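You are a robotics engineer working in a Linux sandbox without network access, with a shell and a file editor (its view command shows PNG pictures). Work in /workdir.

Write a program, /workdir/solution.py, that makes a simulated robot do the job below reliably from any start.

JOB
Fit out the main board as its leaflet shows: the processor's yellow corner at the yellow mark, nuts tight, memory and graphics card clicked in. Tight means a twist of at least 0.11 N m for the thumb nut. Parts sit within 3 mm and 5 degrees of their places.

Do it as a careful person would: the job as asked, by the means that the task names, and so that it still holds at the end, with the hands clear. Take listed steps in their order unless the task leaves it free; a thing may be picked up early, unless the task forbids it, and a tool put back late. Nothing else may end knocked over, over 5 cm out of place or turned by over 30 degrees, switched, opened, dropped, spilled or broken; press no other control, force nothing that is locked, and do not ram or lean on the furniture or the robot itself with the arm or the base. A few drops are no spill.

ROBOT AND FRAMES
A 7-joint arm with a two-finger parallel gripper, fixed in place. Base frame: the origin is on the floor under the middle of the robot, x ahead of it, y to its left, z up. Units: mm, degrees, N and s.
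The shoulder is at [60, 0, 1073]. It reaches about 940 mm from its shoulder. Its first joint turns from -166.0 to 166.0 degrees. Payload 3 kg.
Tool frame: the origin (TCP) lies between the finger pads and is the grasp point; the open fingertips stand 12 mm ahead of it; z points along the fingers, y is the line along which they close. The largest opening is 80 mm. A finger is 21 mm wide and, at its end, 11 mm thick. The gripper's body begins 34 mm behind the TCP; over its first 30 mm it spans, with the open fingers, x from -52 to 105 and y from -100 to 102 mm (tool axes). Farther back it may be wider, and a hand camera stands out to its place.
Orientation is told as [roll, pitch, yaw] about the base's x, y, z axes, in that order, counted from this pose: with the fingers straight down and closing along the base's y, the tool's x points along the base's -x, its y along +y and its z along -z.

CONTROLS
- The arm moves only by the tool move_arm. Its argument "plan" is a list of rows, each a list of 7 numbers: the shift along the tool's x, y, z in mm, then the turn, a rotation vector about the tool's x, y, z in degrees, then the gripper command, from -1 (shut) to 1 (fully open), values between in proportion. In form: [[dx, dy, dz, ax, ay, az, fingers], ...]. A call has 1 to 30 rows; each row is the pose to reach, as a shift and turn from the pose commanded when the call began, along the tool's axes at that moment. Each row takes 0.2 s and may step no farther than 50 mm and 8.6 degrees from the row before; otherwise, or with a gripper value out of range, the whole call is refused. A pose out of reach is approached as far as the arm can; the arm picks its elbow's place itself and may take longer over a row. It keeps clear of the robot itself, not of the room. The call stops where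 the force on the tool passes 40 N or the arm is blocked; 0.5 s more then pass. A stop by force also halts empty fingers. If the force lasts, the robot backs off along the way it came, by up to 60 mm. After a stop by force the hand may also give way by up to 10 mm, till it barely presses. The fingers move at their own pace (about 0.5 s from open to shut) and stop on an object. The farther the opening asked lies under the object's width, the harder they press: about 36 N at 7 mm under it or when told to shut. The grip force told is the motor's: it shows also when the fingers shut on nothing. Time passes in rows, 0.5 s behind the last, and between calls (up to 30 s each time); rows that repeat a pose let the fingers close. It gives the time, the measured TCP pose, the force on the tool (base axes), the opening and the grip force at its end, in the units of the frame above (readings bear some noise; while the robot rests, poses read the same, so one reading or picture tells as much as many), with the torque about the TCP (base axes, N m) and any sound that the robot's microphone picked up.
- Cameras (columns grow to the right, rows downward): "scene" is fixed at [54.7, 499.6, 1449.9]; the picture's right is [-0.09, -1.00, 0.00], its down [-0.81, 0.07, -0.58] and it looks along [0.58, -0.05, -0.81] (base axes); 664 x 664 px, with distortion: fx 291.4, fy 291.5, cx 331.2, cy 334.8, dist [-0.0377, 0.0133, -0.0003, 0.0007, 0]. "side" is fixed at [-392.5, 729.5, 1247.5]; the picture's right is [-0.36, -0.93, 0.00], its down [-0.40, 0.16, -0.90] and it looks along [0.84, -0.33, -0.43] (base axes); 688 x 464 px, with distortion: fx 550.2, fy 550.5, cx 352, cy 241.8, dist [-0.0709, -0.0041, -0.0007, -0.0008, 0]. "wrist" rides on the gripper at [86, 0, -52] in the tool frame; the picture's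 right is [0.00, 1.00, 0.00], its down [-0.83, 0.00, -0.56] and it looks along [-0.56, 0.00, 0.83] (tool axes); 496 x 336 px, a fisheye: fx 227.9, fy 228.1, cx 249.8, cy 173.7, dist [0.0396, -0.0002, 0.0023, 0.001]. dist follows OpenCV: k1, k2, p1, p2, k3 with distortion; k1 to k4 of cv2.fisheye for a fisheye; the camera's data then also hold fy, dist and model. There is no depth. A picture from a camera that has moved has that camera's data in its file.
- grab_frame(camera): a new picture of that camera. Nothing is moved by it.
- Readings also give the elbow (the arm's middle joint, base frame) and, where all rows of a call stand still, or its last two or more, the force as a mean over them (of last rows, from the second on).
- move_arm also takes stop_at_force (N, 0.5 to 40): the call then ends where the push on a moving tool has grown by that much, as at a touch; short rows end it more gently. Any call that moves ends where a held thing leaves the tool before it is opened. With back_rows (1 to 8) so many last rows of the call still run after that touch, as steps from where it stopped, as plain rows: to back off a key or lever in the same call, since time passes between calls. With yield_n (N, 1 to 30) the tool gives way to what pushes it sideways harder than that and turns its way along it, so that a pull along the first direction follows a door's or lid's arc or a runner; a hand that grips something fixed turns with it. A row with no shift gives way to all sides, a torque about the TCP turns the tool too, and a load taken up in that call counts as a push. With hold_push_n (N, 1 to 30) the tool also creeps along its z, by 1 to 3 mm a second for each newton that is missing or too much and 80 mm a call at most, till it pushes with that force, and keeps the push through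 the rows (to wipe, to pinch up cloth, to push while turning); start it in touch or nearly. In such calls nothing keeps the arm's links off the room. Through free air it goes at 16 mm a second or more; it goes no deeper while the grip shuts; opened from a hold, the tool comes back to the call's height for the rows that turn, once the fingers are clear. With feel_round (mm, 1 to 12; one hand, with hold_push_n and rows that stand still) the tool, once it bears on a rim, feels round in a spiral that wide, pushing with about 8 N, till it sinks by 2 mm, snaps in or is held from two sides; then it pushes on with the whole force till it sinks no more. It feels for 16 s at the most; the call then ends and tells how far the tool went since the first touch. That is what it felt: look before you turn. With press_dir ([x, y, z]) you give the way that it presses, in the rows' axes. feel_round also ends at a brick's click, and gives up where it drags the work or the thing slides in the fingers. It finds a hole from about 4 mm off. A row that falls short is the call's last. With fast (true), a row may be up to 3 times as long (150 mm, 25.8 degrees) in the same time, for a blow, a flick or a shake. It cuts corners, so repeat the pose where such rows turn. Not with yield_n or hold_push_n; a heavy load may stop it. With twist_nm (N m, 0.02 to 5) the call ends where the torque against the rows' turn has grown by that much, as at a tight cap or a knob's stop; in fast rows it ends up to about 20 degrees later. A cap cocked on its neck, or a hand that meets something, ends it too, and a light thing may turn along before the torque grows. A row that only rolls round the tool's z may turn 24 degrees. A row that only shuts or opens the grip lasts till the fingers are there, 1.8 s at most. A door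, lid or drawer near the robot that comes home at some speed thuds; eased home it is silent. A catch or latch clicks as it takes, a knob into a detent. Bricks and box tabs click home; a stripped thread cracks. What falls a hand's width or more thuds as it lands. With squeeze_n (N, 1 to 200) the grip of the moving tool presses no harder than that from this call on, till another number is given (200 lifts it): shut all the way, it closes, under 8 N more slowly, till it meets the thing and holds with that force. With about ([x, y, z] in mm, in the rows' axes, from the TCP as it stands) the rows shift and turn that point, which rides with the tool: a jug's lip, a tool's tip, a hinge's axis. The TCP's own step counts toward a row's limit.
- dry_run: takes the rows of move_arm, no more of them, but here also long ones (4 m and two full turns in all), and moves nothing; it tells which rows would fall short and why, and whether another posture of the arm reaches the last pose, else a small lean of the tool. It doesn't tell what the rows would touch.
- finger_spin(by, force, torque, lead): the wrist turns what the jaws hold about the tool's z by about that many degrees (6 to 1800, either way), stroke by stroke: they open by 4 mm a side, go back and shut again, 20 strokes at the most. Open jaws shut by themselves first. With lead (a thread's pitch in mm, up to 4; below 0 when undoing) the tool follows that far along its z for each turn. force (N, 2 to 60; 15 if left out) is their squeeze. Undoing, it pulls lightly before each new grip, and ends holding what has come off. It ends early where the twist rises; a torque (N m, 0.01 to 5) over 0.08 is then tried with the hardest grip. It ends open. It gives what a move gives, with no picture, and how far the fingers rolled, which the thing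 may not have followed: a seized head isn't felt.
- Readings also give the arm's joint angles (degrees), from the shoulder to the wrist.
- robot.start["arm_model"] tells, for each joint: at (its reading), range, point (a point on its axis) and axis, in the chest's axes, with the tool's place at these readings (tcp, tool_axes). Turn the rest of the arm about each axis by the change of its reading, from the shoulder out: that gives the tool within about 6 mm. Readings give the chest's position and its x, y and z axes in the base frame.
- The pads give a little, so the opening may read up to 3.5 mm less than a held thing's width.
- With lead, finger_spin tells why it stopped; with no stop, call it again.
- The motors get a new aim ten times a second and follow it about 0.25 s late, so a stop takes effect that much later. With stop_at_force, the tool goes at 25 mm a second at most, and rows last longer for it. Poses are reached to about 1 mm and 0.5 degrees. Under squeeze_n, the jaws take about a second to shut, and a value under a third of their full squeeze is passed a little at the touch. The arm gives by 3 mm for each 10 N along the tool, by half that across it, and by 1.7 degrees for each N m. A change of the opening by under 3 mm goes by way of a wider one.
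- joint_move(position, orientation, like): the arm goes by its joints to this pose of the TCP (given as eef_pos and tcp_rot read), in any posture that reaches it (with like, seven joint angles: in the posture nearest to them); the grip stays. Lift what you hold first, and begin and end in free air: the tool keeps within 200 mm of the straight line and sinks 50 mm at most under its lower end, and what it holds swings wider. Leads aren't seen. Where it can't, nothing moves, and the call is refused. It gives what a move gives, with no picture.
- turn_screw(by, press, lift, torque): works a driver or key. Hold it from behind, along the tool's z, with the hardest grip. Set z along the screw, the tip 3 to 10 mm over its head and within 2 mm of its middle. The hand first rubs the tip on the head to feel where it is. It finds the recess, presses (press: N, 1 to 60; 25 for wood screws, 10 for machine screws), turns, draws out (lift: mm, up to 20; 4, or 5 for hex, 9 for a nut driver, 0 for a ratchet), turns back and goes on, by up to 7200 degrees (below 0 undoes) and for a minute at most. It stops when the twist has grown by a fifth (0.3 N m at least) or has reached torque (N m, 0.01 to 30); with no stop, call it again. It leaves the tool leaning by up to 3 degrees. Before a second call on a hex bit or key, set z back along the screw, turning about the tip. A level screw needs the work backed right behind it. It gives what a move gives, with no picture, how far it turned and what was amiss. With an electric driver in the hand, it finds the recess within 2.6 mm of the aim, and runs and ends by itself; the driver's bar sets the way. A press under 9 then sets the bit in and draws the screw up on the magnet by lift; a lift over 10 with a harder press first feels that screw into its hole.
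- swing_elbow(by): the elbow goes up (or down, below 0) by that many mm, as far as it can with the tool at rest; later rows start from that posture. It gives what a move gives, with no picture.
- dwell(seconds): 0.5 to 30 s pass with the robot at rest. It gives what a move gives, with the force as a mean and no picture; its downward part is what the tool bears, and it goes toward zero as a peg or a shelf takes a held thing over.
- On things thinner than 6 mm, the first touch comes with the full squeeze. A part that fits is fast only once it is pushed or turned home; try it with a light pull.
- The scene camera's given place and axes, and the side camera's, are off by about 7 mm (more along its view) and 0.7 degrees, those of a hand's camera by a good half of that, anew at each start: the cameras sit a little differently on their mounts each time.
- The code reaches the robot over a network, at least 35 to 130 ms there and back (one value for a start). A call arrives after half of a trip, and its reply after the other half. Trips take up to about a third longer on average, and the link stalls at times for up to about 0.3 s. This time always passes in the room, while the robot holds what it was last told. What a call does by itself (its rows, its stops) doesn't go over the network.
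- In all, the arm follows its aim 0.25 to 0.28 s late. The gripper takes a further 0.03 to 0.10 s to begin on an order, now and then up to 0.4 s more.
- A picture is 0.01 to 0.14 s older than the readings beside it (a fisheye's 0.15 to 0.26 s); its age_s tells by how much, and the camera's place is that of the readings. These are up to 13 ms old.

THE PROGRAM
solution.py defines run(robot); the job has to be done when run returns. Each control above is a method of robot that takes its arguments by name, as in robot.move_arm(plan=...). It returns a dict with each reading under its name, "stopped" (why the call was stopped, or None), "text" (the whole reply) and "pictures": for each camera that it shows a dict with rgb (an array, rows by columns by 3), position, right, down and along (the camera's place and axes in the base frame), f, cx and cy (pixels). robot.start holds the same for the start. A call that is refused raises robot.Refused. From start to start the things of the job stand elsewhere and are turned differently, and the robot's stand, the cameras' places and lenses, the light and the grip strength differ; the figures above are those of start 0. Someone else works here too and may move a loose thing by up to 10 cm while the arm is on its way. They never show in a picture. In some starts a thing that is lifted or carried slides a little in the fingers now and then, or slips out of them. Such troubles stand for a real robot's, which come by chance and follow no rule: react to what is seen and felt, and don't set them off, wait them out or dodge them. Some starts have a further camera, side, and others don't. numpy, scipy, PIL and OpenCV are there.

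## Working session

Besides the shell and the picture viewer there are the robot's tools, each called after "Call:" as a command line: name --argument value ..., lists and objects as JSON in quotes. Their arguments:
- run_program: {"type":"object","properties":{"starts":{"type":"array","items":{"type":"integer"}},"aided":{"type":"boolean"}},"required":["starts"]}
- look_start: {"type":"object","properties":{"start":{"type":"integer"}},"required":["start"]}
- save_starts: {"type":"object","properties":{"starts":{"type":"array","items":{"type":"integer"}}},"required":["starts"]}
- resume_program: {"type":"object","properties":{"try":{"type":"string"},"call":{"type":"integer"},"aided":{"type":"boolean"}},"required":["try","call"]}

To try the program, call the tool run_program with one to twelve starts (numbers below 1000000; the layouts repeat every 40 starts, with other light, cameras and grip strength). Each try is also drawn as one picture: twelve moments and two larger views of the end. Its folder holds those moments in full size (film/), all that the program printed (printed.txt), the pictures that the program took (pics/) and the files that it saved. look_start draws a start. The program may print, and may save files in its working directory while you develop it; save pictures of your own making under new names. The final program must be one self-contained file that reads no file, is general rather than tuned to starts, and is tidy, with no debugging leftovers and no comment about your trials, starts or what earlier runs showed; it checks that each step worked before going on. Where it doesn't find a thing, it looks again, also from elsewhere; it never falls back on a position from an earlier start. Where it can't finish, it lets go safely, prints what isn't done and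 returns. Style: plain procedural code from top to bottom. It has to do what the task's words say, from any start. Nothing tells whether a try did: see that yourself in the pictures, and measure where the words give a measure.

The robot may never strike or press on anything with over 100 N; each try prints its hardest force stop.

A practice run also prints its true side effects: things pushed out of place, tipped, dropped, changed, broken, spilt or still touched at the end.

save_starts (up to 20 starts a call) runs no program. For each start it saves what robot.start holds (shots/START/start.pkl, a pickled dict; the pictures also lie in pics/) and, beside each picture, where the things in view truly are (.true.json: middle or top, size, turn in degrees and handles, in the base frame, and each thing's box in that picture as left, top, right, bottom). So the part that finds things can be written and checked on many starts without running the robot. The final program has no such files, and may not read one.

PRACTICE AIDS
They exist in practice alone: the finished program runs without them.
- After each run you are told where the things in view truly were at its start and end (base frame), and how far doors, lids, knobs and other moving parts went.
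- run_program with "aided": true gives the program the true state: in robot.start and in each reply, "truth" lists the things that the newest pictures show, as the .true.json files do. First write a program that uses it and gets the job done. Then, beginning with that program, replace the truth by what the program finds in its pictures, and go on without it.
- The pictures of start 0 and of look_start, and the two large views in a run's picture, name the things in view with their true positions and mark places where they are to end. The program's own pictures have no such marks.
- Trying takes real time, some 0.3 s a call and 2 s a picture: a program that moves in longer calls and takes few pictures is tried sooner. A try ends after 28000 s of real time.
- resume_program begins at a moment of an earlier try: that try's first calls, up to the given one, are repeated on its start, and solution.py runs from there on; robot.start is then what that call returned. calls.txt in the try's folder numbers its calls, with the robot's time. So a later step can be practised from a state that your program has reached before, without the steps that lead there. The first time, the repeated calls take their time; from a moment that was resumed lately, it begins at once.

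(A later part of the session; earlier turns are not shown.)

```bash
cd /workdir && cat src/10_geometry.py src/20_vision.py
```

```text
import cv2
import numpy as np
from scipy.spatial.transform import Rotation

UP = np.array([0.0, 0.0, 1.0])
DOWNWARD = np.diag([-1.0, 1.0, -1.0, 1.0])  # the tool with tcp_rot = [0, 0, 0]


# ---------------------------------------------------------------- frames (4 x 4 matrices, mm and degrees)

def frame(at=(0, 0, 0), turn=(0, 0, 0)):
    """A frame from a place and a rotation vector."""
    result = np.eye(4)
    result[:3, :3] = Rotation.from_rotvec(np.array(turn, float), degrees=True).as_matrix()
    result[:3, 3] = at
    return result


def shift(x=0.0, y=0.0, z=0.0):
    return frame((x, y, z))


def spin(x=0.0, y=0.0, z=0.0):
    return frame(turn=(x, y, z))


def inverse(pose):
    return np.linalg.inv(pose)


def carry(pose, points):
    """Points given in a frame, told in the frame's parent."""
    return np.asarray(points, float) @ pose[:3, :3].T + pose[:3, 3]


def turn_of(pose):
    return Rotation.from_matrix(pose[:3, :3]).as_rotvec(degrees=True)


def yaw_of(pose):
    return np.degrees(np.arctan2(-pose[0, 1], pose[1, 1]))


def tilt_of(pose):
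    return np.degrees(np.arccos(np.clip(pose[2, 2], -1, 1)))


def wrap(angle):
    return (angle + 180.0) % 360.0 - 180.0


def unit(vectors):
    vectors = np.asarray(vectors, float)
    return vectors / np.maximum(np.linalg.norm(vectors, axis=-1, keepdims=True), 1e-9)


def gap(first, second):
    """Distance and angle between two frames."""
    step = inverse(first) @ second
    return np.linalg.norm(step[:3, 3]), np.linalg.norm(turn_of(step))


# ---------------------------------------------------------------- pictures

GAMMA = 2.2


def make_view(picture, tool=None, width=80.0):
    """A picture with its lens and its frame; a wrist picture also keeps the tool's frame and the opening."""
    told = np.eye(4)
    told[:3, :3] = Rotation.from_matrix(np.array([picture[k] for k in ("right", "down", "along")]).T).as_matrix()
    told[:3, 3] = picture["position"]
    image = cv2.GaussianBlur(np.asarray(picture["rgb"], np.float32) ** GAMMA, (0, 0), 0.5) ** (1 / GAMMA)
    return {"image": image, "told": told, "tool": tool, "width": width,
            "focus": np.array([picture["f"], picture.get("fy", picture["f"])]),
            "middle": np.array([picture["cx"], picture["cy"]]),
            "dist": np.array(picture.get("dist", np.zeros(5)), float), "fisheye": picture.get("model") == "fisheye"}


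def by_hue(view):
    """The view by its green against its blue alone; in it, brass looks the same in light and shade."""
    image = view["image"]
    return dict(view, image=130 * image[..., [1, 1, 2]] / (image.mean(2, keepdims=True) + 15))


def camera_of(view):
    return view["told"] if view["tool"] is None else view["tool"] @ state["mount"]


def to_pixels(view, local):
    """Pixels of points given in the camera's frame."""
    k = view["dist"]
    if view["fisheye"]:
        radius = np.maximum(np.hypot(local[..., 0], local[..., 1]), 1e-9)
        angle = np.arctan2(radius, local[..., 2])
        a2 = angle ** 2
        flat = local[..., :2] * (angle * (1 + a2 * (k[0] + a2 * (k[1] + a2 * (k[2] + a2 * k[3])))) / radius)[..., None]
    else:
        x, y = np.moveaxis(local[..., :2] / np.maximum(local[..., 2:], 1e-3), -1, 0)
        r2 = np.minimum(x * x + y * y, 4.0)
        gain = 1 + r2 * (k[0] + r2 * (k[1] + r2 * k[4]))
        flat = np.stack([x * gain + 2 * k[2] * x * y + k[3] * (r2 + 2 * x * x),
                         y * gain + 2 * k[3] * x * y + k[2] * (r2 + 2 * y * y)], -1)
    return flat * view["focus"] + view["middle"]


def project(view, points):
    return to_pixels(view, carry(inverse(camera_of(view)), points))


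def colours_at(view, pixels):
    flat = pixels.reshape(-1, 2).astype(np.float32)
    padded = np.resize(flat, (len(flat) // 1000 + 1, 1000, 2))
    colours = cv2.remap(view["image"], padded, None, cv2.INTER_LINEAR, borderMode=cv2.BORDER_REPLICATE)
    return colours.reshape(-1, 3)[:len(flat)].reshape(*pixels.shape[:-1], 3)


def hidden_by(eye, points, boxes):
    """Which points lie behind one of the boxes (low and high corners), seen from the eye."""
    rays = points - eye
    rays = np.where(np.abs(rays) < 1e-9, 1e-9, rays)
    hidden = np.zeros(points.shape[:-1], bool)
    for low, high in boxes:
        near, far = (np.array(low) - eye) / rays, (np.array(high) - eye) / rays
        enter, leave = np.minimum(near, far).max(-1), np.maximum(near, far).min(-1)
        hidden |= (enter < leave) & (enter < 1) & (leave > 0)
    return hidden


def finger_boxes(width, margin=0.0):
    """The fingers in the tool frame, at this opening."""
    boxes = []
    for inner, outer, top, tip in ((0, 12, -11, 12), (4, 20, -22, -8), (10, 27, -36, -18)):
        for side in (-1, 1):
            low, high = sorted((side * (width / 2 + inner), side * (width / 2 + outer)))
            boxes.append((np.array([-10.5, low, top]) - margin, np.array([10.5, high, tip]) + margin))
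    return boxes


def in_sight(view, points):
    """Which points fall inside the picture and are not behind the hand."""
    camera = camera_of(view)
    local = carry(inverse(camera), points)
    pixels = to_pixels(view, local)
    size = np.array(view["image"].shape[1::-1])
    seen = (local[..., 2] > 5) & (pixels > 3).all(-1) & (pixels < size - 4).all(-1)
    if view["tool"] is not None:
        to_tool = inverse(view["tool"])
        seen &= np.linalg.norm(pixels - view["middle"], axis=-1) < 0.49 * size[0]
        boxes = finger_boxes(view["width"], 1.5) + [((-26, -102, -105), (26, 102, -32))]
        seen &= ~hidden_by(carry(to_tool, camera[:3, 3]), carry(to_tool, points), boxes)
    return seen


# ---------------------------------------------------------------- outlines, and fitting them to pictures
# An outline is a table with a row for each edge point: its place, the edge's direction, the direction
# into the face, the face's normal, and the mix of red, green and blue that is higher inside than outside.

def edge(start, end, normal, mix, step=2.0, margin=0.8):
    """A straight edge with its face on the left, seen against the normal."""
    start, end = np.array(start, float), np.array(end, float)
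    length = np.linalg.norm(end - start)
    along = (end - start) / length
    count = max(1, round((length - 2 * margin) / step))
    places = start + np.outer(margin + (np.arange(count) + 0.5) / count * (length - 2 * margin), along)
    return np.c_[places, np.tile(np.r_[along, np.cross(normal, along), normal, mix], (count, 1))]


def polygon(corners, z, mix, step=2.0):
    """A level face; the corners run counterclockwise."""
    return np.vstack([edge((*a, z), (*b, z), UP, mix, step) for a, b in zip(corners, [*corners[1:], corners[0]])])


def rectangle(x0, x1, y0, y1, z, mix, step=2.0):
    return polygon([(x0, y0), (x1, y0), (x1, y1), (x0, y1)], z, mix, step)


def disc(x, y, z, radius, mix, count=12):
    angle = np.arange(count) * 2 * np.pi / count
    out = np.c_[np.cos(angle), np.sin(angle), np.zeros(count)]
    return np.c_[out * radius + (x, y, z), np.cross(UP, out), -out, np.tile(np.r_[UP, mix], (count, 1))]


def box_contour(eye, low, high, mix, step=3.0):
    """The edges that bound a box as the eye sees it."""
    low, high = np.array(low, float), np.array(high, float)
    middle, half, axes = (low + high) / 2, (high - low) / 2, np.eye(3)
    rows = []
    for normal in (*axes, *-axes):
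        for side in (*axes, *-axes):
            if normal @ side == 0 and (eye - middle) @ normal > half @ abs(normal) \
                    and (eye - middle) @ side <= half @ abs(side):
                along = np.cross(normal, side)
                part = edge(middle + half * (normal + side - along), middle + half * (normal + side + along),
                            normal, mix, step)
                sight = unit(eye - part[:, :3])
                part[:, 6:9], part[:, 9:12] = unit(np.cross(sight, along)), sight
                rows.append(part)
    return np.vstack(rows)


def drum_contour(eye, radius, bottom, top, mix, count=16):
    """The edges that bound an upright cylinder as the eye sees it."""
    rims = [disc(0, 0, z, radius, mix, count) for z in (bottom, top)]
    facing = ((rims[0][:, :2] - eye[:2]) * rims[0][:, 6:8]).sum(1) > 0
    rows = [rims[0][facing != (eye[2] < bottom)], rims[1][facing != (eye[2] > top)]]
    if not facing.any():
        rows = [rims[int(eye[2] > top)]]
    else:
        swing = np.degrees(np.arccos(min(radius / np.hypot(*eye[:2]), 1)))
        for side in (-1, 1):
            out = carry(spin(z=side * swing), unit(eye * (1, 1, 0)))
            rows.append(edge(radius * out + bottom * UP, radius * out + top * UP, np.cross(out, UP), mix))
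            rows[-1][:, 6:9] = -out
    rows = np.vstack(rows)
    rows[:, 9:12] = unit(eye - rows[:, :3])
    inward = unit(np.cross(rows[:, 9:12], rows[:, 3:6]))
    rows[:, 6:9] = inward * np.sign((inward * ((bottom + top) / 2 * UP - rows[:, :3])).sum(1, keepdims=True))
    return rows


def behind_drum(eye, points, radius, bottom, top):
    """Which points have an upright cylinder on their line of sight, before or behind them."""
    line = points[:, None] + np.linspace(-40, 40, 161)[:, None] * unit(eye - points)[:, None]
    return ((np.hypot(line[..., 0], line[..., 1]) < radius) & (line[..., 2] > bottom) & (line[..., 2] < top)).any(1)


def placed(pose, outline):
    """An outline moved by a frame."""
    turned = (outline[:, 3:12].reshape(-1, 3, 3) @ pose[:3, :3].T).reshape(-1, 9)
    return np.c_[carry(pose, outline[:, :3]), turned, outline[:, 12:]]


def half_light(view, pixels, along, across):
    """Edge pixels moved across their edges to where the light is half the one side's and half the other's."""
    for _ in range(2):
        line = pixels[:, None] + np.linspace(-2.2, 2.2, 9)[:, None] * across[:, None]
        light = sum(colours_at(view, line + k * along[:, None]) ** GAMMA for k in (-0.7, 0.7))
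        light -= light[:, :1]
        blend = np.clip((light * light[:, -1:]).sum(2) / ((light[:, -1:] ** 2).sum(2) + 1), 0, 1)
        pixels = pixels + np.clip(2.2 - 0.55 * (blend.sum(1, keepdims=True) - 0.5), -0.8, 0.8) * across
    return pixels


def match_edges(view, outline, pose, reach):
    """For each edge point in sight: the nearest fitting edge in the picture, within reach pixels."""
    eye = carry(inverse(pose), camera_of(view)[:3, 3])
    rows = outline(eye) if callable(outline) else outline
    rows = rows[(unit(eye - rows[:, :3]) * rows[:, 9:12]).sum(1) > 0.12]
    rows = rows[in_sight(view, carry(pose, rows[:, :3]))]
    pixels, ahead, inside = (project(view, carry(pose, rows[:, :3] + d))
                             for d in (0, 0.2 * rows[:, 3:6], 0.2 * rows[:, 6:9]))
    along = unit(ahead - pixels)
    across = along[:, ::-1] * (1, -1)
    across *= np.sign((across * (inside - pixels)).sum(1, keepdims=True))
    steps = np.arange(-reach - 1, reach + 1.01, 0.5)
    line = pixels[:, None] + steps[:, None] * across[:, None]
    colours = sum(colours_at(view, line + k * along[:, None]) for k in (-0.7, 0.7)) / 2
    level = (colours * rows[:, None, 12:15]).sum(2)
    rise = level[:, 3:] - level[:, :-3]
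    steps = (steps[3:] + steps[:-3]) / 2
    left, peak, right = rise[:, :-2], rise[:, 1:-1], rise[:, 2:]
    merit = np.where((peak >= left) & (peak > right), peak, 0) * np.exp(-0.5 * (steps[1:-1] / reach) ** 2)
    best = np.arange(len(rows)), merit.argmax(1)
    left, peak, right = left[best], peak[best], right[best]
    offset = steps[1:-1][best[1]] + 0.25 * (right - left) / np.maximum(2 * peak - left - right, 1e-3)
    weight = np.clip((peak / (colours.mean((1, 2)) + 30) - 0.025) / 0.08, 0, 1) * (merit[best] > 0)
    goal = half_light(view, pixels + np.clip(offset, -reach, reach)[:, None] * across, along, across)
    return {"rows": rows, "across": across, "goal": goal, "weight": weight}


def misses(views, matches, pose, mount):
    """How many pixels each edge point lies off its match."""
    return np.concatenate([
        ((to_pixels(view, carry(inverse(view["tool"] @ mount) @ pose, match["rows"][:, :3])) - match["goal"])
         * match["across"]).sum(1) for view, match in zip(views, matches)])


def fit(outline, guess, views, slack, reaches=(6, 4, 3, 2, 2), mount_slack=(0,) * 6, axes=np.eye(4)):
    """Moves the outline from the guess till it lies on the wrist pictures' edges.

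    slack tells how far the guess may be off along and about the axes; mount_slack does so for the camera's
    mount, which is then corrected too. Returns the pose and the share of the edge points that were found.
    """
    pivot = frame(guess[:3, 3], turn_of(axes))
    spread = np.array([*slack, *mount_slack], float)
    free = np.flatnonzero(spread)
    values, mount = np.zeros(12), state["mount"]

    def frames(v):
        return pivot @ frame(v[:3], v[3:6]) @ inverse(pivot) @ guess, mount @ frame(v[6:9], v[9:])

    for reach in reaches:
        matches = [match_edges(view, outline, frames(values)[0], reach) for view in views]
        weight = np.concatenate([match["weight"] for match in matches])
        if len(weight) < 6:
            return guess, 0.0
        miss = misses(views, matches, *frames(values))
        slope = np.array([misses(views, matches, *frames(values + 0.01 * np.eye(12)[i])) - miss
                          for i in free]).T / 0.01
        step, prior = np.zeros(len(free)), 1 / spread[free] ** 2
        for scale in reach * np.array([0.6, 0.4, 0.25, 0.2, 0.2]):
            trust = weight / (1 + ((miss + slope @ step) / scale) ** 2) ** 2
            step = -np.linalg.solve(slope.T @ (slope * trust[:, None]) + np.diag(prior),
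                                    slope.T @ (trust * miss) + prior * values[free])
        values[free] += step
        pose, state["mount"] = frames(values)
    return pose, float(np.mean(weight * np.exp(-0.5 * ((miss + slope @ step) / 0.7) ** 2)))


def search(outline, middle, span, step, turns, view, probe, keep=5):
    """Of the turns on a level grid round a place: the poses at which the outline best parts inside from outside."""
    offsets = np.arange(-span, span + 0.01, step)
    places = np.array([(x, y, 0) for x in offsets for y in offsets]) + middle
    camera, merits = camera_of(view), []
    for turn in turns:
        rows = outline(carry(inverse(turn), camera[:3, 3] - middle)) if callable(outline) else outline
        rows = rows[np.linspace(0, len(rows) - 1, min(len(rows), 110)).astype(int)]
        probes = carry(turn, rows[:, :3] + probe * np.array([1, -1])[:, None, None] * rows[:, 6:9])
        local = (probes @ camera[:3, :3])[:, None] + carry(inverse(camera), places)[:, None]
        inside, outside = colours_at(view, to_pixels(view, local.astype(np.float32)))
        contrast = ((inside - outside) * rows[:, 12:15]).sum(2) / ((inside + outside).mean(2) / 2 + 30)
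        merits.append(np.clip(contrast / 0.2, -0.5, 1).mean(1))
    chosen = []
    for index in np.argsort(-np.concatenate(merits))[:300]:
        pose = shift(*places[index % len(places)]) @ turns[index // len(places)]
        if len(chosen) < keep and all(np.greater(gap(pose, other), (2.5 * probe, 12)).any() for other in chosen):
            chosen.append(pose)
    return chosen


def yawed(yaws, pose=np.eye(4)):
    return [spin(z=yaw) @ pose for yaw in yaws]


def best_fit(outline, guesses, views, slack, **options):
    return max((fit(outline, guess, views, slack, **options) for guess in guesses), key=lambda found: found[1])


def plan_picture(view, middle, span, step):
    """The level plane round a place as the view shows it: the grid's points and their colours, black if unseen."""
    offsets = np.arange(-span, span + 0.01, step)
    points = np.stack([*np.meshgrid(offsets, offsets, indexing="ij"), np.zeros((len(offsets),) * 2)], -1) + middle
    return points, colours_at(view, project(view, points)) * in_sight(view, points)[..., None]


def tint(colours, mix):
    """How strongly the colours hold a mix, whatever their brightness."""
    return colours @ np.array(mix, np.float32) / (colours.mean(-1) + 15)


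def patches(view, middle, span, mix, least, size, count=3):
    """Middles of the patches, about size mm wide, whose tint passes the least; the plainest first."""
    step = max(size / 12, span / 200)
    points, colours = plan_picture(view, middle, span, step)
    mask = np.clip((tint(colours, mix) - least) / 0.1 + 0.5, 0, 1).astype(np.float32)
    inner, outer = (cv2.GaussianBlur(mask, (0, 0), k * size / step, borderType=cv2.BORDER_CONSTANT) for k in (0.33, 0.8))
    fill, found = inner - 0.8 * outer, []
    while len(found) < count and fill.max() > 0.08:
        found.append(points[np.unravel_index(fill.argmax(), fill.shape)])
        fill[np.linalg.norm(points - found[-1], axis=-1) < size] = 0
    return found
```

```bash
cd /workdir && cat src/30_models.py src/35_room.py src/40_motion.py
```

```text
# ---------------------------------------------------------------- the things' shapes (mm)

BRIGHT, DARK = (0.4, 0.3, 0.3), (-0.4, -0.3, -0.3)
NOT_GREEN, GREEN = (1, 0, 0), (-0.7, 1, -0.3)
YELLOW, RED, BLUE, PINK = (0.6, 0.4, -1), (1, -0.7, -0.3), (-1, 0.3, 0.7), (0.9, -1.5, 0.6)
GOLD, BRASS, SILVER = (0.35, 0.2, -1), (0.08, 0.92, -1), (-0.2, 0.4, 0.8)

TABLE_Z = 740.0


def block_of(x, y, half_x, half_y, bottom, top):
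    """A box as its low and high corners."""
    return np.array([x - half_x, y - half_y, bottom], float), np.array([x + half_x, y + half_y, top], float)


# Main board: origin in the middle of its green face, x toward the port block, y toward the graphics slot.
BOARD_Z = TABLE_Z + 27.4
STUDS = [(-39, -63), (39, 15), (39, -63), (-39, 15)]
SLOTS_X = (-69, 69)


def board_outline():
    guide = np.vstack([edge((23.55, 12, 5.9), (23.55, 23.55, 5.9), UP, NOT_GREEN),
                       edge((23.55, 23.55, 5.9), (12, 23.55, 5.9), UP, NOT_GREEN),
                       edge((20.3, 20.3, 5.9), (20.3, 12, 5.9), UP, BRIGHT),
                       edge((12, 20.3, 5.9), (20.3, 20.3, 5.9), UP, BRIGHT)])
    return np.vstack([
        polygon([(-35.1, -49.5), (-25.3, -58.9), (-25.3, -49.5)], 0.2, YELLOW),
        disc(0, 36, 3.9, 9.6, NOT_GREEN, 24),
        rectangle(-36.9, 60.9, 61.4, 70.5, 10.45, NOT_GREEN, 4),
        rectangle(-50, 50, -89.35, -86.75, 10.8, BRIGHT, 8),
        *[placed(shift(0, -24) @ spin(z=yaw), guide) for yaw in (0, 90, 180, 270)],
        *[disc(x, -80.9, 5.45, 2.5, BRIGHT, 6) for x in range(-27, 28, 9)],
        *[disc(x, y, 10.75, 5.3, NOT_GREEN) for x, y in STUDS],
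        *[disc(x, y, 1.75, 2.3, YELLOW, 6) for x in (-96, 96) for y in (-96, 96)],
        *[rectangle(x - 4.3, x + 4.3, -96.85, -87.95, 13.1, RED) for x in SLOTS_X],
        *[rectangle(x - 4.3, x + 4.3, 39.9, 48.85, 13.1, NOT_GREEN) for x in SLOTS_X]])


BOARD = board_outline()
BOARD_BOXES = [block_of(0, 0, 112.5, 112.5, -27, -0.5), block_of(95.5, -29, 8.5, 59, 0, 19.5),
               block_of(-94.5, -42.5, 5.5, 26.5, 0, 12), block_of(0, -92.5, 50, 5.5, 0, 10),
               block_of(10, 91, 60, 5.5, 0, 11.7), block_of(12, 66, 48, 4, 0, 9.5),
               *[block_of(x, -24, 4, 72, 0, 8) for x in SLOTS_X]]

# Parts holder: origin in the middle of its pink face, y away from the robot.
HOLDER_Z = TABLE_Z + 9
HOLDER = np.vstack([placed(spin(z=yaw), edge((15 - half, -other, 0), (half - 15, -other, 0), UP, PINK, 6))
                    for yaw, half, other in ((0, 122.4, 160), (90, 160, 122.4), (180, 122.4, 160), (270, 160, 122.4))])
PEDESTAL = (59.3, -120.3)
HOLDER_BOXES = [block_of(0, 0, 122.5, 160, -9, 0), block_of(*PEDESTAL, 15, 15, 0, 9), block_of(45, 0, 20, 20, 0, 6),
                *[block_of(x, -128, 2, 2, 0, 8) for x in (7, -30, -67, -104)],
                *[block_of(x, y, 10, 10, 0, 15) for x in (-98.5, -49) for y in (-52, 42)],
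                *[block_of(x, y, 10, 4, 0, 25) for x in (-52, 50) for y in (94, 141)]]


# The parts have their origins in their middles, and their axes as they lie on the board.

def processor_outline(eye):
    return np.vstack([polygon([(-18.2, -18.2), (-3.3, -18.2), (-18.2, -3.3)], 2.6, YELLOW, 1.5),
                      rectangle(-19.3, 19.3, -19.3, 19.3, 2.0, SILVER, 3)])


def cooler_outline(eye):
    arm = np.vstack([disc(55.2, 0, -6.55, 2.65, DARK, 8), np.roll(disc(55.2, 0, -6.55, 7.45, SILVER, 14), 3, 0)[:7],
                     edge((38, -7.45, -6.55), (55, -7.45, -6.55), UP, SILVER, 3),
                     edge((55, 7.45, -6.55), (38, 7.45, -6.55), UP, SILVER, 3)])
    arms = np.vstack([placed(spin(z=yaw), arm) for yaw in (45, 135, 225, 315)])
    side = np.vstack([edge((22.05, -16, 9.5), (22.05, 16, 9.5), UP, BLUE, 4), disc(17.5, 17.5, 9.9, 1.7, NOT_GREEN, 6)])
    return np.vstack([arms[~hidden_by(eye, arms[:, :3], [block_of(0, 0, 25, 25, -6, 9)])],
                      *[placed(spin(z=yaw), side) for yaw in (0, 90, 180, 270)],
                      *[disc(x, 0, 12.3, 8.15, NOT_GREEN, 20) for x in (-10.5, 10.5)],
                      *[disc(x, 0, 12.3, 2.65, DARK, 8) for x in (-10.5, 10.5)]])


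def nut_outline(eye):
    head, neck = drum_contour(eye, 7.9, 1.1, 13, GOLD, 24), drum_contour(eye, 5.05, -12.8, 1.1, GOLD)
    return np.vstack([head[~behind_drum(eye, head[:, :3], 5.5, -13, -1)],
                      neck[~behind_drum(eye, neck[:, :3], 8.5, 0.5, 13)]])


def memory_outline(eye):
    corners = [(3.47, -42, 20.5), (3.47, 61.1, 20.5), (-3.47, 61.1, 20.5), (-3.47, -42, 20.5)]
    return np.vstack([box_contour(eye, (-3.48, -61.1, 15.4), (3.48, -42.3, 20.5), RED, 1.2),
                      *[edge(a, b, UP, SILVER, step) for a, b, step in zip(corners, corners[1:], (4, 1, 4))]])


def card_outline(eye):
    stripes = [polygon([(x, -27), (x + 5.3, -27), (x + 24.7, 33.9), (x + 19.4, 33.9)], 0, BLUE, 6)
               for x in (-70.15, -60.1, -50.05)]
    plate = np.vstack([*stripes, rectangle(-82.8, 80.7, -41, 46.9, 0, BRIGHT, 8)])
    corners = [(84, 18.85, 47.2), (-86.25, 18.85, 47.2), (-86.25, -18.8, 47.2), (84, -18.8, 47.2)]
    return np.vstack([placed(shift(y=-18.5) @ spin(x=90), plate),
                      *[edge(a, b, UP, DARK, 4) for a, b in zip(corners, corners[1:])]])


# For each part: its outline and boxes; the coloured spot that gives it away (place, mix, least tint, size);
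# the ways it rests (turn, height of its middle, step between the yaws tried); how far a resting pose may be off;
# the width that the fingers hold; and the places that the holder has for it.
PARTS = {
    "processor": {
        "outline": processor_outline, "boxes": [block_of(0, 0, 20, 20, -2, 2)],
        "spot": ((-13.2, -13.2, 2.6), GOLD, 0.14, 10), "rests": [(spin(), 7, 6)],
        "slack": (5, 5, 5, 1, 1, 5), "width": 40, "homes": [(*PEDESTAL, 11)]},
    "water block": {
        "outline": cooler_outline,
        "boxes": [block_of(0, 0, 25, 25, -12, 10),
                  *[block_of(x * k, y * k, 7, 7, -9, -7) for x in (-1, 1) for y in (-1, 1) for k in (30, 39)]],
        "spot": ((0, 0, 10), BLUE, 0.12, 44), "rests": [(spin(), 16, 6)],
        "slack": (6, 6, 6, 6, 6, 6), "width": 50, "homes": [(45, 0, 18)]},
    "thumb nut": {
        "outline": nut_outline, "boxes": [block_of(0, 0, 7, 7, 1, 13), block_of(0, 0, 4.5, 4.5, -13, 1)],
        "spot": ((0, 0, 3), BRASS, 0.42, 20),
        "rests": [(spin(), 13, 360), (spin(x=180), 13, 360), (spin(x=90), 8, 20)],
        "slack": (4, 4, 0.5, 0.5, 0.5, 10), "width": 15, "homes": []},
    "memory stick": {
        "outline": memory_outline, "boxes": [block_of(0, 0, 3.3, 66.5, -20.5, 20.5)],
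        "spot": ((0, -51.7, 20), PINK, 0.62, 14), "rests": [(spin(), 20.5, 2)],
        "slack": (4, 4, 0.7, 0.3, 0.3, 4), "width": 7, "homes": [(-49, -5, 20.5), (-98.5, -5, 20.5)]},
    "graphics card": {
        "outline": card_outline, "boxes": [block_of(0, 0, 86, 18.5, -56, 47), block_of(85, 0, 1, 18.5, 47, 56)],
        "spot": ((-47, -18.5, 4), BLUE, 0.12, 34), "rests": [(spin(), 56, 4)],
        "slack": (8, 8, 2, 2, 1, 5), "width": 37, "homes": [(-1, 117, 56)]},
}

# The leaflet's steps: each part and its place on the board.
STEPS = [("processor", shift(0, -24, 5.4)),
         ("water block", shift(0, -24, 19.4)),
         *[("thumb nut", shift(x, y, 25.9)) for x, y in STUDS],
         *[("memory stick", shift(x, -24, 22.9)) for x in SLOTS_X],
         ("graphics card", shift(12, 80.5, 58.5))]


# ---------------------------------------------------------------- keeping clear of things

def box_points(boxes, step):
    """Points that fill the boxes."""
    grids = [np.meshgrid(*[np.linspace(a, b, int(np.ceil((b - a) / step)) + 1) for a, b in zip(low, high)])
             for low, high in boxes]
    return np.vstack([np.stack(grid, -1).reshape(-1, 3) for grid in grids])


HAND_BOXES = [block_of(0, 0, 26, 102, -46, -34), block_of(0, 0, 32, 102, -110, -46), block_of(0, 0, 50, 50, -220, -110),
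              block_of(70, 0, 44, 15, -90, -42), block_of(-41, 0, 11, 15, -90, -44)]
HAND_POINTS = box_points(HAND_BOXES, 14)


def hand_points(opening):
    """Points of the hand, and of what it holds, in the tool frame."""
    points = [HAND_POINTS, box_points(finger_boxes(opening), 6)]
    if state["held"]:
        points.append(carry(state["held"]["pose"], box_points(PARTS[state["held"]["kind"]]["boxes"], 10)))
    return np.vstack(points)


def fitted_things():
    return [(state["board"] @ place, PARTS[kind]["boxes"]) for kind, place in state["fitted"]]


def obstacles(but=None):
    """The known things as frames with their boxes."""
    things = [(np.eye(4), [block_of(0, 0, 2000, 2000, TABLE_Z - 200, TABLE_Z)])]
    things += [(state[name], boxes) for name, boxes in (("board", BOARD_BOXES), ("holder", HOLDER_BOXES)) if name in state]
    things += [(part["pose"], PARTS[part["kind"]]["boxes"]) for part in state["loose"] if part is not but]
    return things + fitted_things()


def clearance(points, things):
    """The least distance from the points to the things, up to 30 mm."""
    least = 30.0
    for pose, boxes in things:
        local = carry(inverse(pose), points)
        low, high = np.min([box[0] for box in boxes], 0) - least, np.max([box[1] for box in boxes], 0) + least
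        local = local[((local > low) & (local < high)).all(1)]
        for low, high in boxes if len(local) else ():
            beyond = np.maximum(low - local, local - high)
            least = min(least, (np.linalg.norm(np.maximum(beyond, 0), axis=1) + np.minimum(beyond.max(1), 0)).min())
    return least


def room_along(poses, opening, things):
    points = hand_points(opening)
    return clearance(np.vstack([carry(pose, points) for pose in poses]), things)


def lies_on(name, half_x, half_y, place):
    return (np.abs(carry(inverse(state[name]), place)[:2]) < (half_x, half_y)).all()


def on_holder(place):
    return lies_on("holder", 122.5, 160, place)


def ground_under(place):
    """The height of the face that a thing at this place would rest on."""
    if lies_on("board", 112.5, 112.5, place):
        return BOARD_Z
    spot = carry(inverse(state["holder"]), place)[:2]
    tops = [high[2] for low, high in HOLDER_BOXES[:3] if (spot > low[:2]).all() and (spot < high[:2]).all()]
    return HOLDER_Z + max(tops) if tops else TABLE_Z


# ---------------------------------------------------------------- moving the arm

SHOULDER = np.array([60.0, 0.0, 1073.0])
STRETCH = 704.0  # farthest place of the wrist from the shoulder that is used
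CLEAR_Z = 830.0  # low things that the job does not use end under this height

state = {}


class Trouble(Exception):
    """A step did not work."""


def note(reply):
    """Keeps a reply's readings."""
    pose = np.eye(4)
    pose[:3, :3] = Rotation.from_euler("xyz", reply["tcp_rot"], degrees=True).as_matrix() @ DOWNWARD[:3, :3]
    pose[:3, 3] = reply["eef_pos"]
    state.update(reply=reply, tool=pose, width=reply["width"])
    if "snap" in str(reply.get("heard")) or "click" in str(reply.get("heard")):
        state["clicked"] = True
    return reply


def begin(robot):
    note(robot.start)
    told = make_view(robot.start["pictures"]["wrist"])["told"]
    state.update(robot=robot, aim=state["tool"], opening=state["width"], mount=inverse(state["tool"]) @ told,
                 loose=[], fitted=[], met=[], empty=[], held=None, placed=None, surveyed=False, clicked=False)
    state["holder drawn"] = np.eye(4)


def send(poses, **options):
    """One call of move_arm through these poses. Tells whether it ran to its end."""
    steps = [inverse(state["aim"]) @ pose for pose in poses]
    fingers = float(np.clip(state["opening"] / 40 - 1, -1, 1))
    plan = [[*map(float, step[:3, 3]), *map(float, turn_of(step)), fingers] for step in steps]
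    reply = note(state["robot"].move_arm(plan=plan, **options))
    ended = reply["stopped"] is None and "out of reach" not in reply["text"]
    state["aim"] = poses[-1] if ended else state["tool"]
    return ended


def bearing(place):
    """The direction from the shoulder to a place."""
    return np.degrees(np.arctan2(place[1] - SHOULDER[1], place[0] - SHOULDER[0]))


def wrist_roll(pose):
    """The last joint's angle at a pose, about; of the two ways round, the one nearer the joint's middle."""
    return wrap(bearing(pose[:3, 3]) - yaw_of(pose) + 45) - 45


def overreach(pose):
    """By how much a tool pose lies beyond the arm's stretch; below 0 within it."""
    flange = carry(pose, (0, 0, -207)) - SHOULDER
    along = flange @ pose[:3, 2]
    return np.hypot(along, np.linalg.norm(flange - along * pose[:3, 2]) - 88) - STRETCH


def path(start, goal, step):
    """Poses on the straight way between two poses, rolling the way that the wrist allows."""
    roll = wrap(yaw_of(goal) - yaw_of(start))
    expected = state["reply"]["joint angles"][6] + wrap(bearing(goal[:3, 3]) - bearing(start[:3, 3])) - roll
    if abs(roll) > 25:
        roll += 360 * round((expected - wrist_roll(goal)) / 360)
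    lean = turn_of(inverse(spin(z=roll) @ start) @ goal)
    way = goal[:3, 3] - start[:3, 3]
    count = max(1, int(np.ceil(max(np.linalg.norm(way) / step, (abs(roll) + np.linalg.norm(lean)) / 8.3) - 0.01)))
    poses = []
    for share in np.arange(1, count + 1) / count:
        poses.append(spin(z=roll * share) @ start @ frame(turn=lean * share))
        poses[-1][:3, 3] = start[:3, 3] + way * share
    return poses


def follow(poses, **options):
    """Takes the tool through the poses. Tells whether it got to the last."""
    rows = [row for before, pose in zip([state["aim"], *poses], poses) for row in path(before, pose, 48)]
    return all(send(rows[first:first + 24], **options) for first in range(0, len(rows), 24))


def move(goal, step=45.0, rest=0, **options):
    return follow(path(state["aim"], goal, step) + [goal] * rest, **options)


def go(goal, **options):
    """A move through free air."""
    if not move(goal, **options):
        raise Trouble("the arm was stopped on its way")


def raised(pose, height):
    return shift(z=height) @ pose


def at_height(pose, z):
    return raised(pose, z - pose[2, 3])


def within_reach(pose):
    """The pose, drawn level toward the shoulder as far as the arm's stretch asks."""
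    while overreach(pose) > 0:
        pose = shift(*(2 * unit((SHOULDER - pose[:3, 3]) * (1, 1, 0)))) @ pose
    return pose


def travel(goal, rest=2):
    """Up, across above the things on the way, and down to the goal."""
    start, points, things = state["aim"], hand_points(state["width"]), obstacles()
    floor = CLEAR_Z if state["surveyed"] else CLEAR_Z + 50
    for rise in range(0, 200, 15):
        ends = [raised(pose, max(floor + rise - carry(pose, points)[:, 2].min(), 0)) for pose in (start, goal)]
        across = [within_reach(pose) for pose in path(*ends, 28)[:-1]] + ends[1:]
        if room_along(across, state["width"], things) > 14:
            break
    if not follow(path(start, ends[0], 30) + across + path(ends[1], goal, 30) + [goal] * rest):
        raise Trouble("the arm was stopped on its way")


def settle(goal, within=0.4):
    """Brings the tool exactly to a nearby pose: small strokes work the joints' friction off."""
    if gap(state["aim"], goal)[0] > 20 or gap(state["aim"], goal)[1] > 8:
        go(goal, step=20)
    for _ in range(5):
        if not send([raised(goal, 0.2 * (row % 2)) for row in range(7)]):
            raise Trouble("the arm was stopped on its way")
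        error = state["tool"][:3, 3] - goal[:3, 3]
        turn_error = turn_of(inverse(goal) @ state["tool"])
        if np.linalg.norm(error * (1, 1, 0.6)) < within and np.linalg.norm(turn_error) < within:
            return
        state["aim"] = shift(*(0.6 * error)) @ state["aim"] @ frame(turn=0.6 * turn_error)


def set_fingers(opening, **options):
    """Opens or shuts the fingers to so many mm."""
    state["opening"] = opening
    send([state["aim"]] * 2, **options)


def snap():
    """A wrist picture; the tool must have come to rest."""
    picture = state["robot"].grab_frame(camera="wrist")["pictures"]["wrist"]
    return make_view(picture, state["tool"], state["width"])


def viewpoint(target, distance, yaw, dip):
    """The tool pose at which the camera looks at a target along a yaw, dip degrees below level."""
    camera_dip = np.degrees(np.arcsin(state["mount"][2, 2]))
    pose = spin(z=yaw) @ spin(y=dip - camera_dip) @ DOWNWARD
    pose[:3, 3] = np.array(target) - carry(pose @ state["mount"], (0, 0, distance))
    return pose


def look(target, distance, yaw, dip):
    """Goes to a viewpoint, no lower than is safe, and takes a picture."""
    pose, points, things = within_reach(viewpoint(target, distance, yaw, dip)), hand_points(state["width"]), obstacles()
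    floor = CLEAR_Z if state["surveyed"] else CLEAR_Z + 50
    while carry(pose, points)[:, 2].min() < floor or clearance(carry(pose, points), things) < 15:
        pose = within_reach(raised(pose, 5))
    travel(pose)
    return snap()
```

```bash
cd /workdir && cat src/50_find.py src/65_drag.py
```

```text
# ---------------------------------------------------------------- finding the things

SURE = 0.63  # a part counts as clearly seen if this share of its outline shows


def rough_places(name, mix, least, size, z):
    """Where a large coloured thing may lie: where it was last seen, by the fixed camera, by sweeping the hand's."""
    if name in state:
        yield state[name][:3, 3]
    middle = np.array([SHOULDER[0] + 300, 0, z])
    scene = make_view(state["robot"].grab_frame(camera="scene")["pictures"]["scene"])
    near = [place for place in patches(scene, middle, 950, mix, least, size)
            if 250 < np.linalg.norm((place - SHOULDER)[:2]) < 950]
    yield from near[:2]
    for yaw in (45, 0, 90, -45):
        spot = carry(shift(*SHOULDER[:2]) @ spin(z=yaw), (620, 0, z))
        yield from patches(look(spot, 400, yaw, 75), spot, 350, mix, least, size, 1)


def board_in_sight(eye):
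    """The board's outline, less what the fitted parts and the held one hide."""
    things = fitted_things()
    if state["held"]:
        things.append((state["tool"] @ state["held"]["pose"], PARTS[state["held"]["kind"]]["boxes"]))
    rows = BOARD
    for pose, boxes in things:
        to_part = inverse(pose) @ state["board"]
        rows = rows[~hidden_by(carry(to_part, eye), carry(to_part, rows[:, :3]), boxes)]
    return rows


def spot_board(view, near):
    """The board's pose in one picture, and the share of its outline that shows there."""
    found = None, 0.0
    for place in patches(view, near, 230, GREEN, 0.15, 170, 1):
        for span, step in ((24, 4), (65, 5)):
            if found[1] < 0.5:
                guesses = search(BOARD, place, span, step, yawed(range(0, 360, 3)), view, 2.5)
                found = best_fit(board_in_sight, guesses, [view], (8, 8, 8, 0, 0, 5))
    return found


def find_board():
    """Finds the main board from above."""
    for place in rough_places("board", GREEN, 0.15, 170, BOARD_Z):
        for yaw in (0, 40):
            view = look(place, 290, bearing(place) + yaw, 80)
            pose, share = spot_board(view, place)
            if share > 0.4:
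                return pose, view
    raise Trouble("the main board was not found")


def calibrate():
    """Finds the board and, by seeing it from all sides, the camera's true place on the hand."""
    told = state["mount"]
    for _ in range(3):
        board, view = find_board()
        views = [view] + [look(board[:3, 3], distance, bearing(board[:3, 3]) + yaw, dip)
                          for yaw, distance, dip in ((-70, 200, 58), (0, 220, 40), (75, 200, 62), (150, 200, 72))]
        board, _ = fit(BOARD, board, views, (8, 8, 8, 0, 0, 2), (14, 11, 8, 6, 4, 3, 2, 2), (5, 5, 5, 1, 1, 1))
        debug("calibrated", P(board), state["mount"][:3, 3])
        if min(fit(BOARD, board, [view], (0.2, 0.2, 0.2, 0, 0, 0), (2,))[1] for view in views) > 0.45:
            state["board"] = board
            return
        state["mount"] = told
    raise Trouble("the camera could not be calibrated on the main board")


def see_board(view):
    """Brings the board's pose up to date from a picture. Tells whether it lay about where it was before."""
    board, share = fit(board_in_sight, state["board"], [view], (3, 3, 0.1, 0, 0, 1), (8, 5, 3, 2, 2))
    debug("board", D(inverse(state["board"]) @ board), round(share, 2))
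    if share > 0.4:
        state["board"] = board
    return share > 0.4


def check_board():
    """Looks at the board from above, and searches for it if it has been moved."""
    place = state["board"][:3, 3]
    if not see_board(look(place, 240, bearing(place), 70)):
        state["board"] = at_height(find_board()[0], place[2])
        place = state["board"][:3, 3]
        if not see_board(look(place, 220, bearing(place) + 60, 65)):
            raise Trouble("the main board was not found")


def find_holder():
    """Finds the parts holder from above; returns the picture."""
    for place in rough_places("holder", PINK, 0.2, 240, HOLDER_Z):
        for turn in (0, -50):
            view = look(place, 330, bearing(place) + turn, 75)
            for middle in patches(view, place, 250, PINK, 0.2, 240, 1):
                yaws = bearing(middle) - 90 + np.arange(-60, 61, 2)
                guesses = search(HOLDER, middle, 70, 5, yawed(yaws), view, 4)
                holder, share = best_fit(HOLDER, guesses, [view], (8, 8, 0.1, 0, 0, 4))
                debug("holder", P(holder), round(share, 2))
                if share > 0.35:
                    state["holder"] = holder
                    return view
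    raise Trouble("the parts holder was not found")


def plainest(kind, views):
    """The views in the form that shows a loose part of this kind best."""
    return [by_hue(view) for view in views] if kind == "thumb nut" else views


def sighting(kind, views, patch):
    """The pose, with its share, of a part whose coloured spot lies on the last view's line of sight to a patch."""
    part, views = PARTS[kind], plainest(kind, views)
    spot, _, _, size = part["spot"]
    eye = camera_of(views[-1])[:3, 3]
    levels = [BOARD_Z, *(HOLDER_Z + high[2] for _, high in HOLDER_BOXES[1:3]), HOLDER_Z, TABLE_Z]
    guesses = []
    for turn, height, yaw_step in part["rests"]:
        rest = turn @ shift(*-np.array(spot))
        rise = height + carry(turn, spot)[2]
        places = [eye + (patch - eye) * (z + rise - eye[2]) / (patch[2] - eye[2]) for z in levels]
        place = min(places, key=lambda place: abs(ground_under(place) + rise - place[2]))
        guesses += search(part["outline"], place, 0.4 * size, max(size / 10, 2), yawed(range(0, 360, yaw_step), rest),
                          views[-1], 1.5, 1 if len(part["rests"]) > 1 else 2)
    return best_fit(part["outline"], guesses, views, part["slack"])


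def hints(kind, view, middle, span, count):
    """Places where a part's coloured spot may show: on the holder's places for it, then on patches of its colour."""
    spot, mix, least, size = PARTS[kind]["spot"]
    for home in PARTS[kind]["homes"]:
        place = carry(state["holder"] @ shift(*home), [spot])
        if np.linalg.norm(place - middle) < span and in_sight(view, place).all():
            yield place[0]
    yield from patches(view, middle, span, mix, least, size, count)


def remember(kind, view, patch):
    """Notes the loose part that shows at a patch, unless it is a fitted one, a known mistake or known better."""
    pose, share = sighting(kind, [view], patch)
    eye = camera_of(view)[:3, 3]
    same = [part for part in state["loose"] if part["kind"] == kind and gap(part["pose"], pose)[0] < 14]
    fitted = [(state["board"] @ place)[:3, 3] for other, place in state["fitted"] if other == kind]
    mistaken = [place for other, place in state["empty"] if other == kind]
    sight = unit(pose[:3, 3] - eye)
    if share < 0.5 or any(np.linalg.norm(np.cross(place - eye, sight)) < 12 for place in fitted + mistaken):
        return
    if not same:
        state["loose"].append({"kind": kind, "pose": pose, "share": share})
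    elif share > same[0]["share"]:
        same[0].update(pose=pose, share=share)


def forget(part):
    state["loose"] = [other for other in state["loose"] if other is not part]


def wanted(kind):
    """How many parts of a kind are still to be fitted."""
    return sum(other == kind for other, _ in STEPS) - sum(other == kind for other, _ in state["fitted"])


def missing(kind):
    """Tells whether fewer parts of a kind have been seen clearly than are still to be fitted."""
    return sum(part["kind"] == kind and part["share"] > SURE for part in state["loose"]) < wanted(kind)


def survey(needed=PARTS, first=()):
    """Looks over the given places, the holder and its surroundings, till the needed kinds of parts are found."""
    state["loose"] = []
    view = find_holder()
    middle = carry(state["holder"], (0, 0, 20))
    spots = [(-90, -80, 40), (40, -60, -50), (-120, 40, -40), (150, 100, 30), (200, -120, 0), (-250, -100, 0),
             (0, 200, 0), (400, 0, 0)]
    spots = [(place, 0) for place in first] + [(carry(state["holder"], (x, y, 20)), turn) for x, y, turn in spots]
    for index, (place, turn) in enumerate(spots):
        for kind in filter(missing, PARTS):
            for patch in hints(kind, view, middle, 270, wanted(kind) + 3):
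                remember(kind, view, patch)
                if not missing(kind):
                    break
        if index > 0 and not any(map(missing, needed)):
            break
        middle = place
        view = look(middle, 230, bearing(middle) + turn, 66)
    ranked = sorted(state["loose"], key=lambda part: -part["share"])
    debug("survey", *["\n   %s %s %.2f" % (p["kind"], P(p["pose"]), p["share"]) for p in ranked])
    state["loose"] = [part for kind in PARTS for part in [p for p in ranked if p["kind"] == kind][:wanted(kind)]]
    state["surveyed"] = True


def loose_parts(kind):
    """The loose parts of a kind; they are searched for if none is known."""
    for _ in range(2):
        parts = [part for part in state["loose"] if part["kind"] == kind]
        if parts:
            return parts
        survey([kind])
    raise Trouble(f"no {kind} was found")
# ---------------------------------------------------------------- bringing things within reach

# Sturdy places to pinch, with their widths and the fingers' opening: the board's port block and power socket,
# and the holder's empty processor stand.
BOARD_HANDLES = [*[(grip(95.5, y, 9.5, yaw), 17, 26) for y in (-70, -29, 12) for yaw in (90, 270)],
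                 *[(grip(-94.5, y, 4, yaw), 11, 16.5) for y in (-55, -30) for yaw in (90, 270)]]
HOLDER_HANDLES = [(grip(*PEDESTAL, 2.5, yaw), 30, 39) for yaw in (0, 90, 180, 270)]


def drag(name, handles, way):
    """Pinches the board or the holder and slides it over the table, with all that lies on it."""
    things, options = obstacles(), []
    for holding, width, opening in handles:
        tool = state[name] @ holding
        options.append((awkwardness(tool) + strain(shift(*way) @ tool), (tool, width, opening)))
    cost, (tool, width, opening) = cheapest(options, lambda handle: crowding(handle[0], handle[2], things))
    debug("drag", name, way, width, round(cost))
    if cost > 150:
        raise Trouble(f"the {name} cannot be reached")
    set_fingers(opening)
    travel(raised(tool, 45))
    close_on(tool, name)
    start = state["tool"][:3, 3]
    arrived = abs(state["width"] + 1 - width) < 3 and move(shift(*way) @ state["aim"], step=5, rest=2, stop_at_force=25)
    brief("dragged")
    moved = shift(*((state["tool"][:3, 3] - start) * (1, 1, 0)))
    if name == "holder":
        for part in state["loose"]:
            part["pose"] = moved @ part["pose"] if on_holder(part["pose"][:3, 3]) else part["pose"]
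        state["holder drawn"] = moved @ state["holder drawn"]
    state[name] = moved @ state[name]
    let_go(opening)
    if not arrived:
        state["met"].append(tool)
        raise Trouble(f"the {name} did not slide")


def way_in(tools, points, others):
    """The slide toward the table's front that brings the tool poses within reach, and its points past other things."""
    options = []
    for turn in (0, -15, 15, -30, 30):
        direction = carry(spin(z=yaw_of(state["holder"]) + turn), (0, -1, 0))
        for length in range(20, 150, 5):
            if max(overreach(shift(*(length * direction)) @ tool) for tool in tools) < -10:
                room = min(clearance(points + step * direction, others) for step in range(5, length + 1, 5))
                options.append((abs(turn) + length + 100 * max(3 - room, 0), length * direction))
                break
    if not options:
        raise Trouble("a place is too far away")
    return min(options, key=lambda option: option[0])[1]


def loose_things(parts):
    return [(part["pose"], PARTS[part["kind"]]["boxes"]) for part in parts]


def fetch_board():
    """Draws the board nearer if a place on it that is still to be filled lies out of reach."""
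    tools = [raised(state["board"] @ place @ GRIPS[kind][0][1], height)
             for kind, place in STEPS[len(state["fitted"]):] for height in (0, 45)]
    if max(map(overreach, tools)) > 0:
        points = carry(state["board"], box_points(BOARD_BOXES[:1], 10))
        way = way_in(tools, points, [(state["holder"], HOLDER_BOXES[:1])] + loose_things(state["loose"]))
        check_board()
        drag("board", BOARD_HANDLES, way)
        check_board()


def fetch_holder(kind):
    """Draws the holder nearer if a part of this kind stands on it out of reach."""
    parts = [part for part in loose_parts(kind) if on_holder(part["pose"][:3, 3])]
    tools = [backed(part["pose"] @ GRIPS[kind][0][1], back) for part in parts for back in (0, 45)]
    if tools and max(map(overreach, tools)) > 0:
        points = carry(state["holder"], box_points(HOLDER_BOXES[:1], 10))
        beside = [part for part in state["loose"] if not on_holder(part["pose"][:3, 3])]
        way = way_in(tools, points, [(state["board"], BOARD_BOXES[:1])] + loose_things(beside))
        find_holder()
        drag("holder", HOLDER_HANDLES, way)


def return_holder():
    """Slides the holder back by as much as it was drawn."""
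    way = -state["holder drawn"][:3, 3]
    if np.linalg.norm(way) > 15:
        find_holder()
        drag("holder", HOLDER_HANDLES, way)
```

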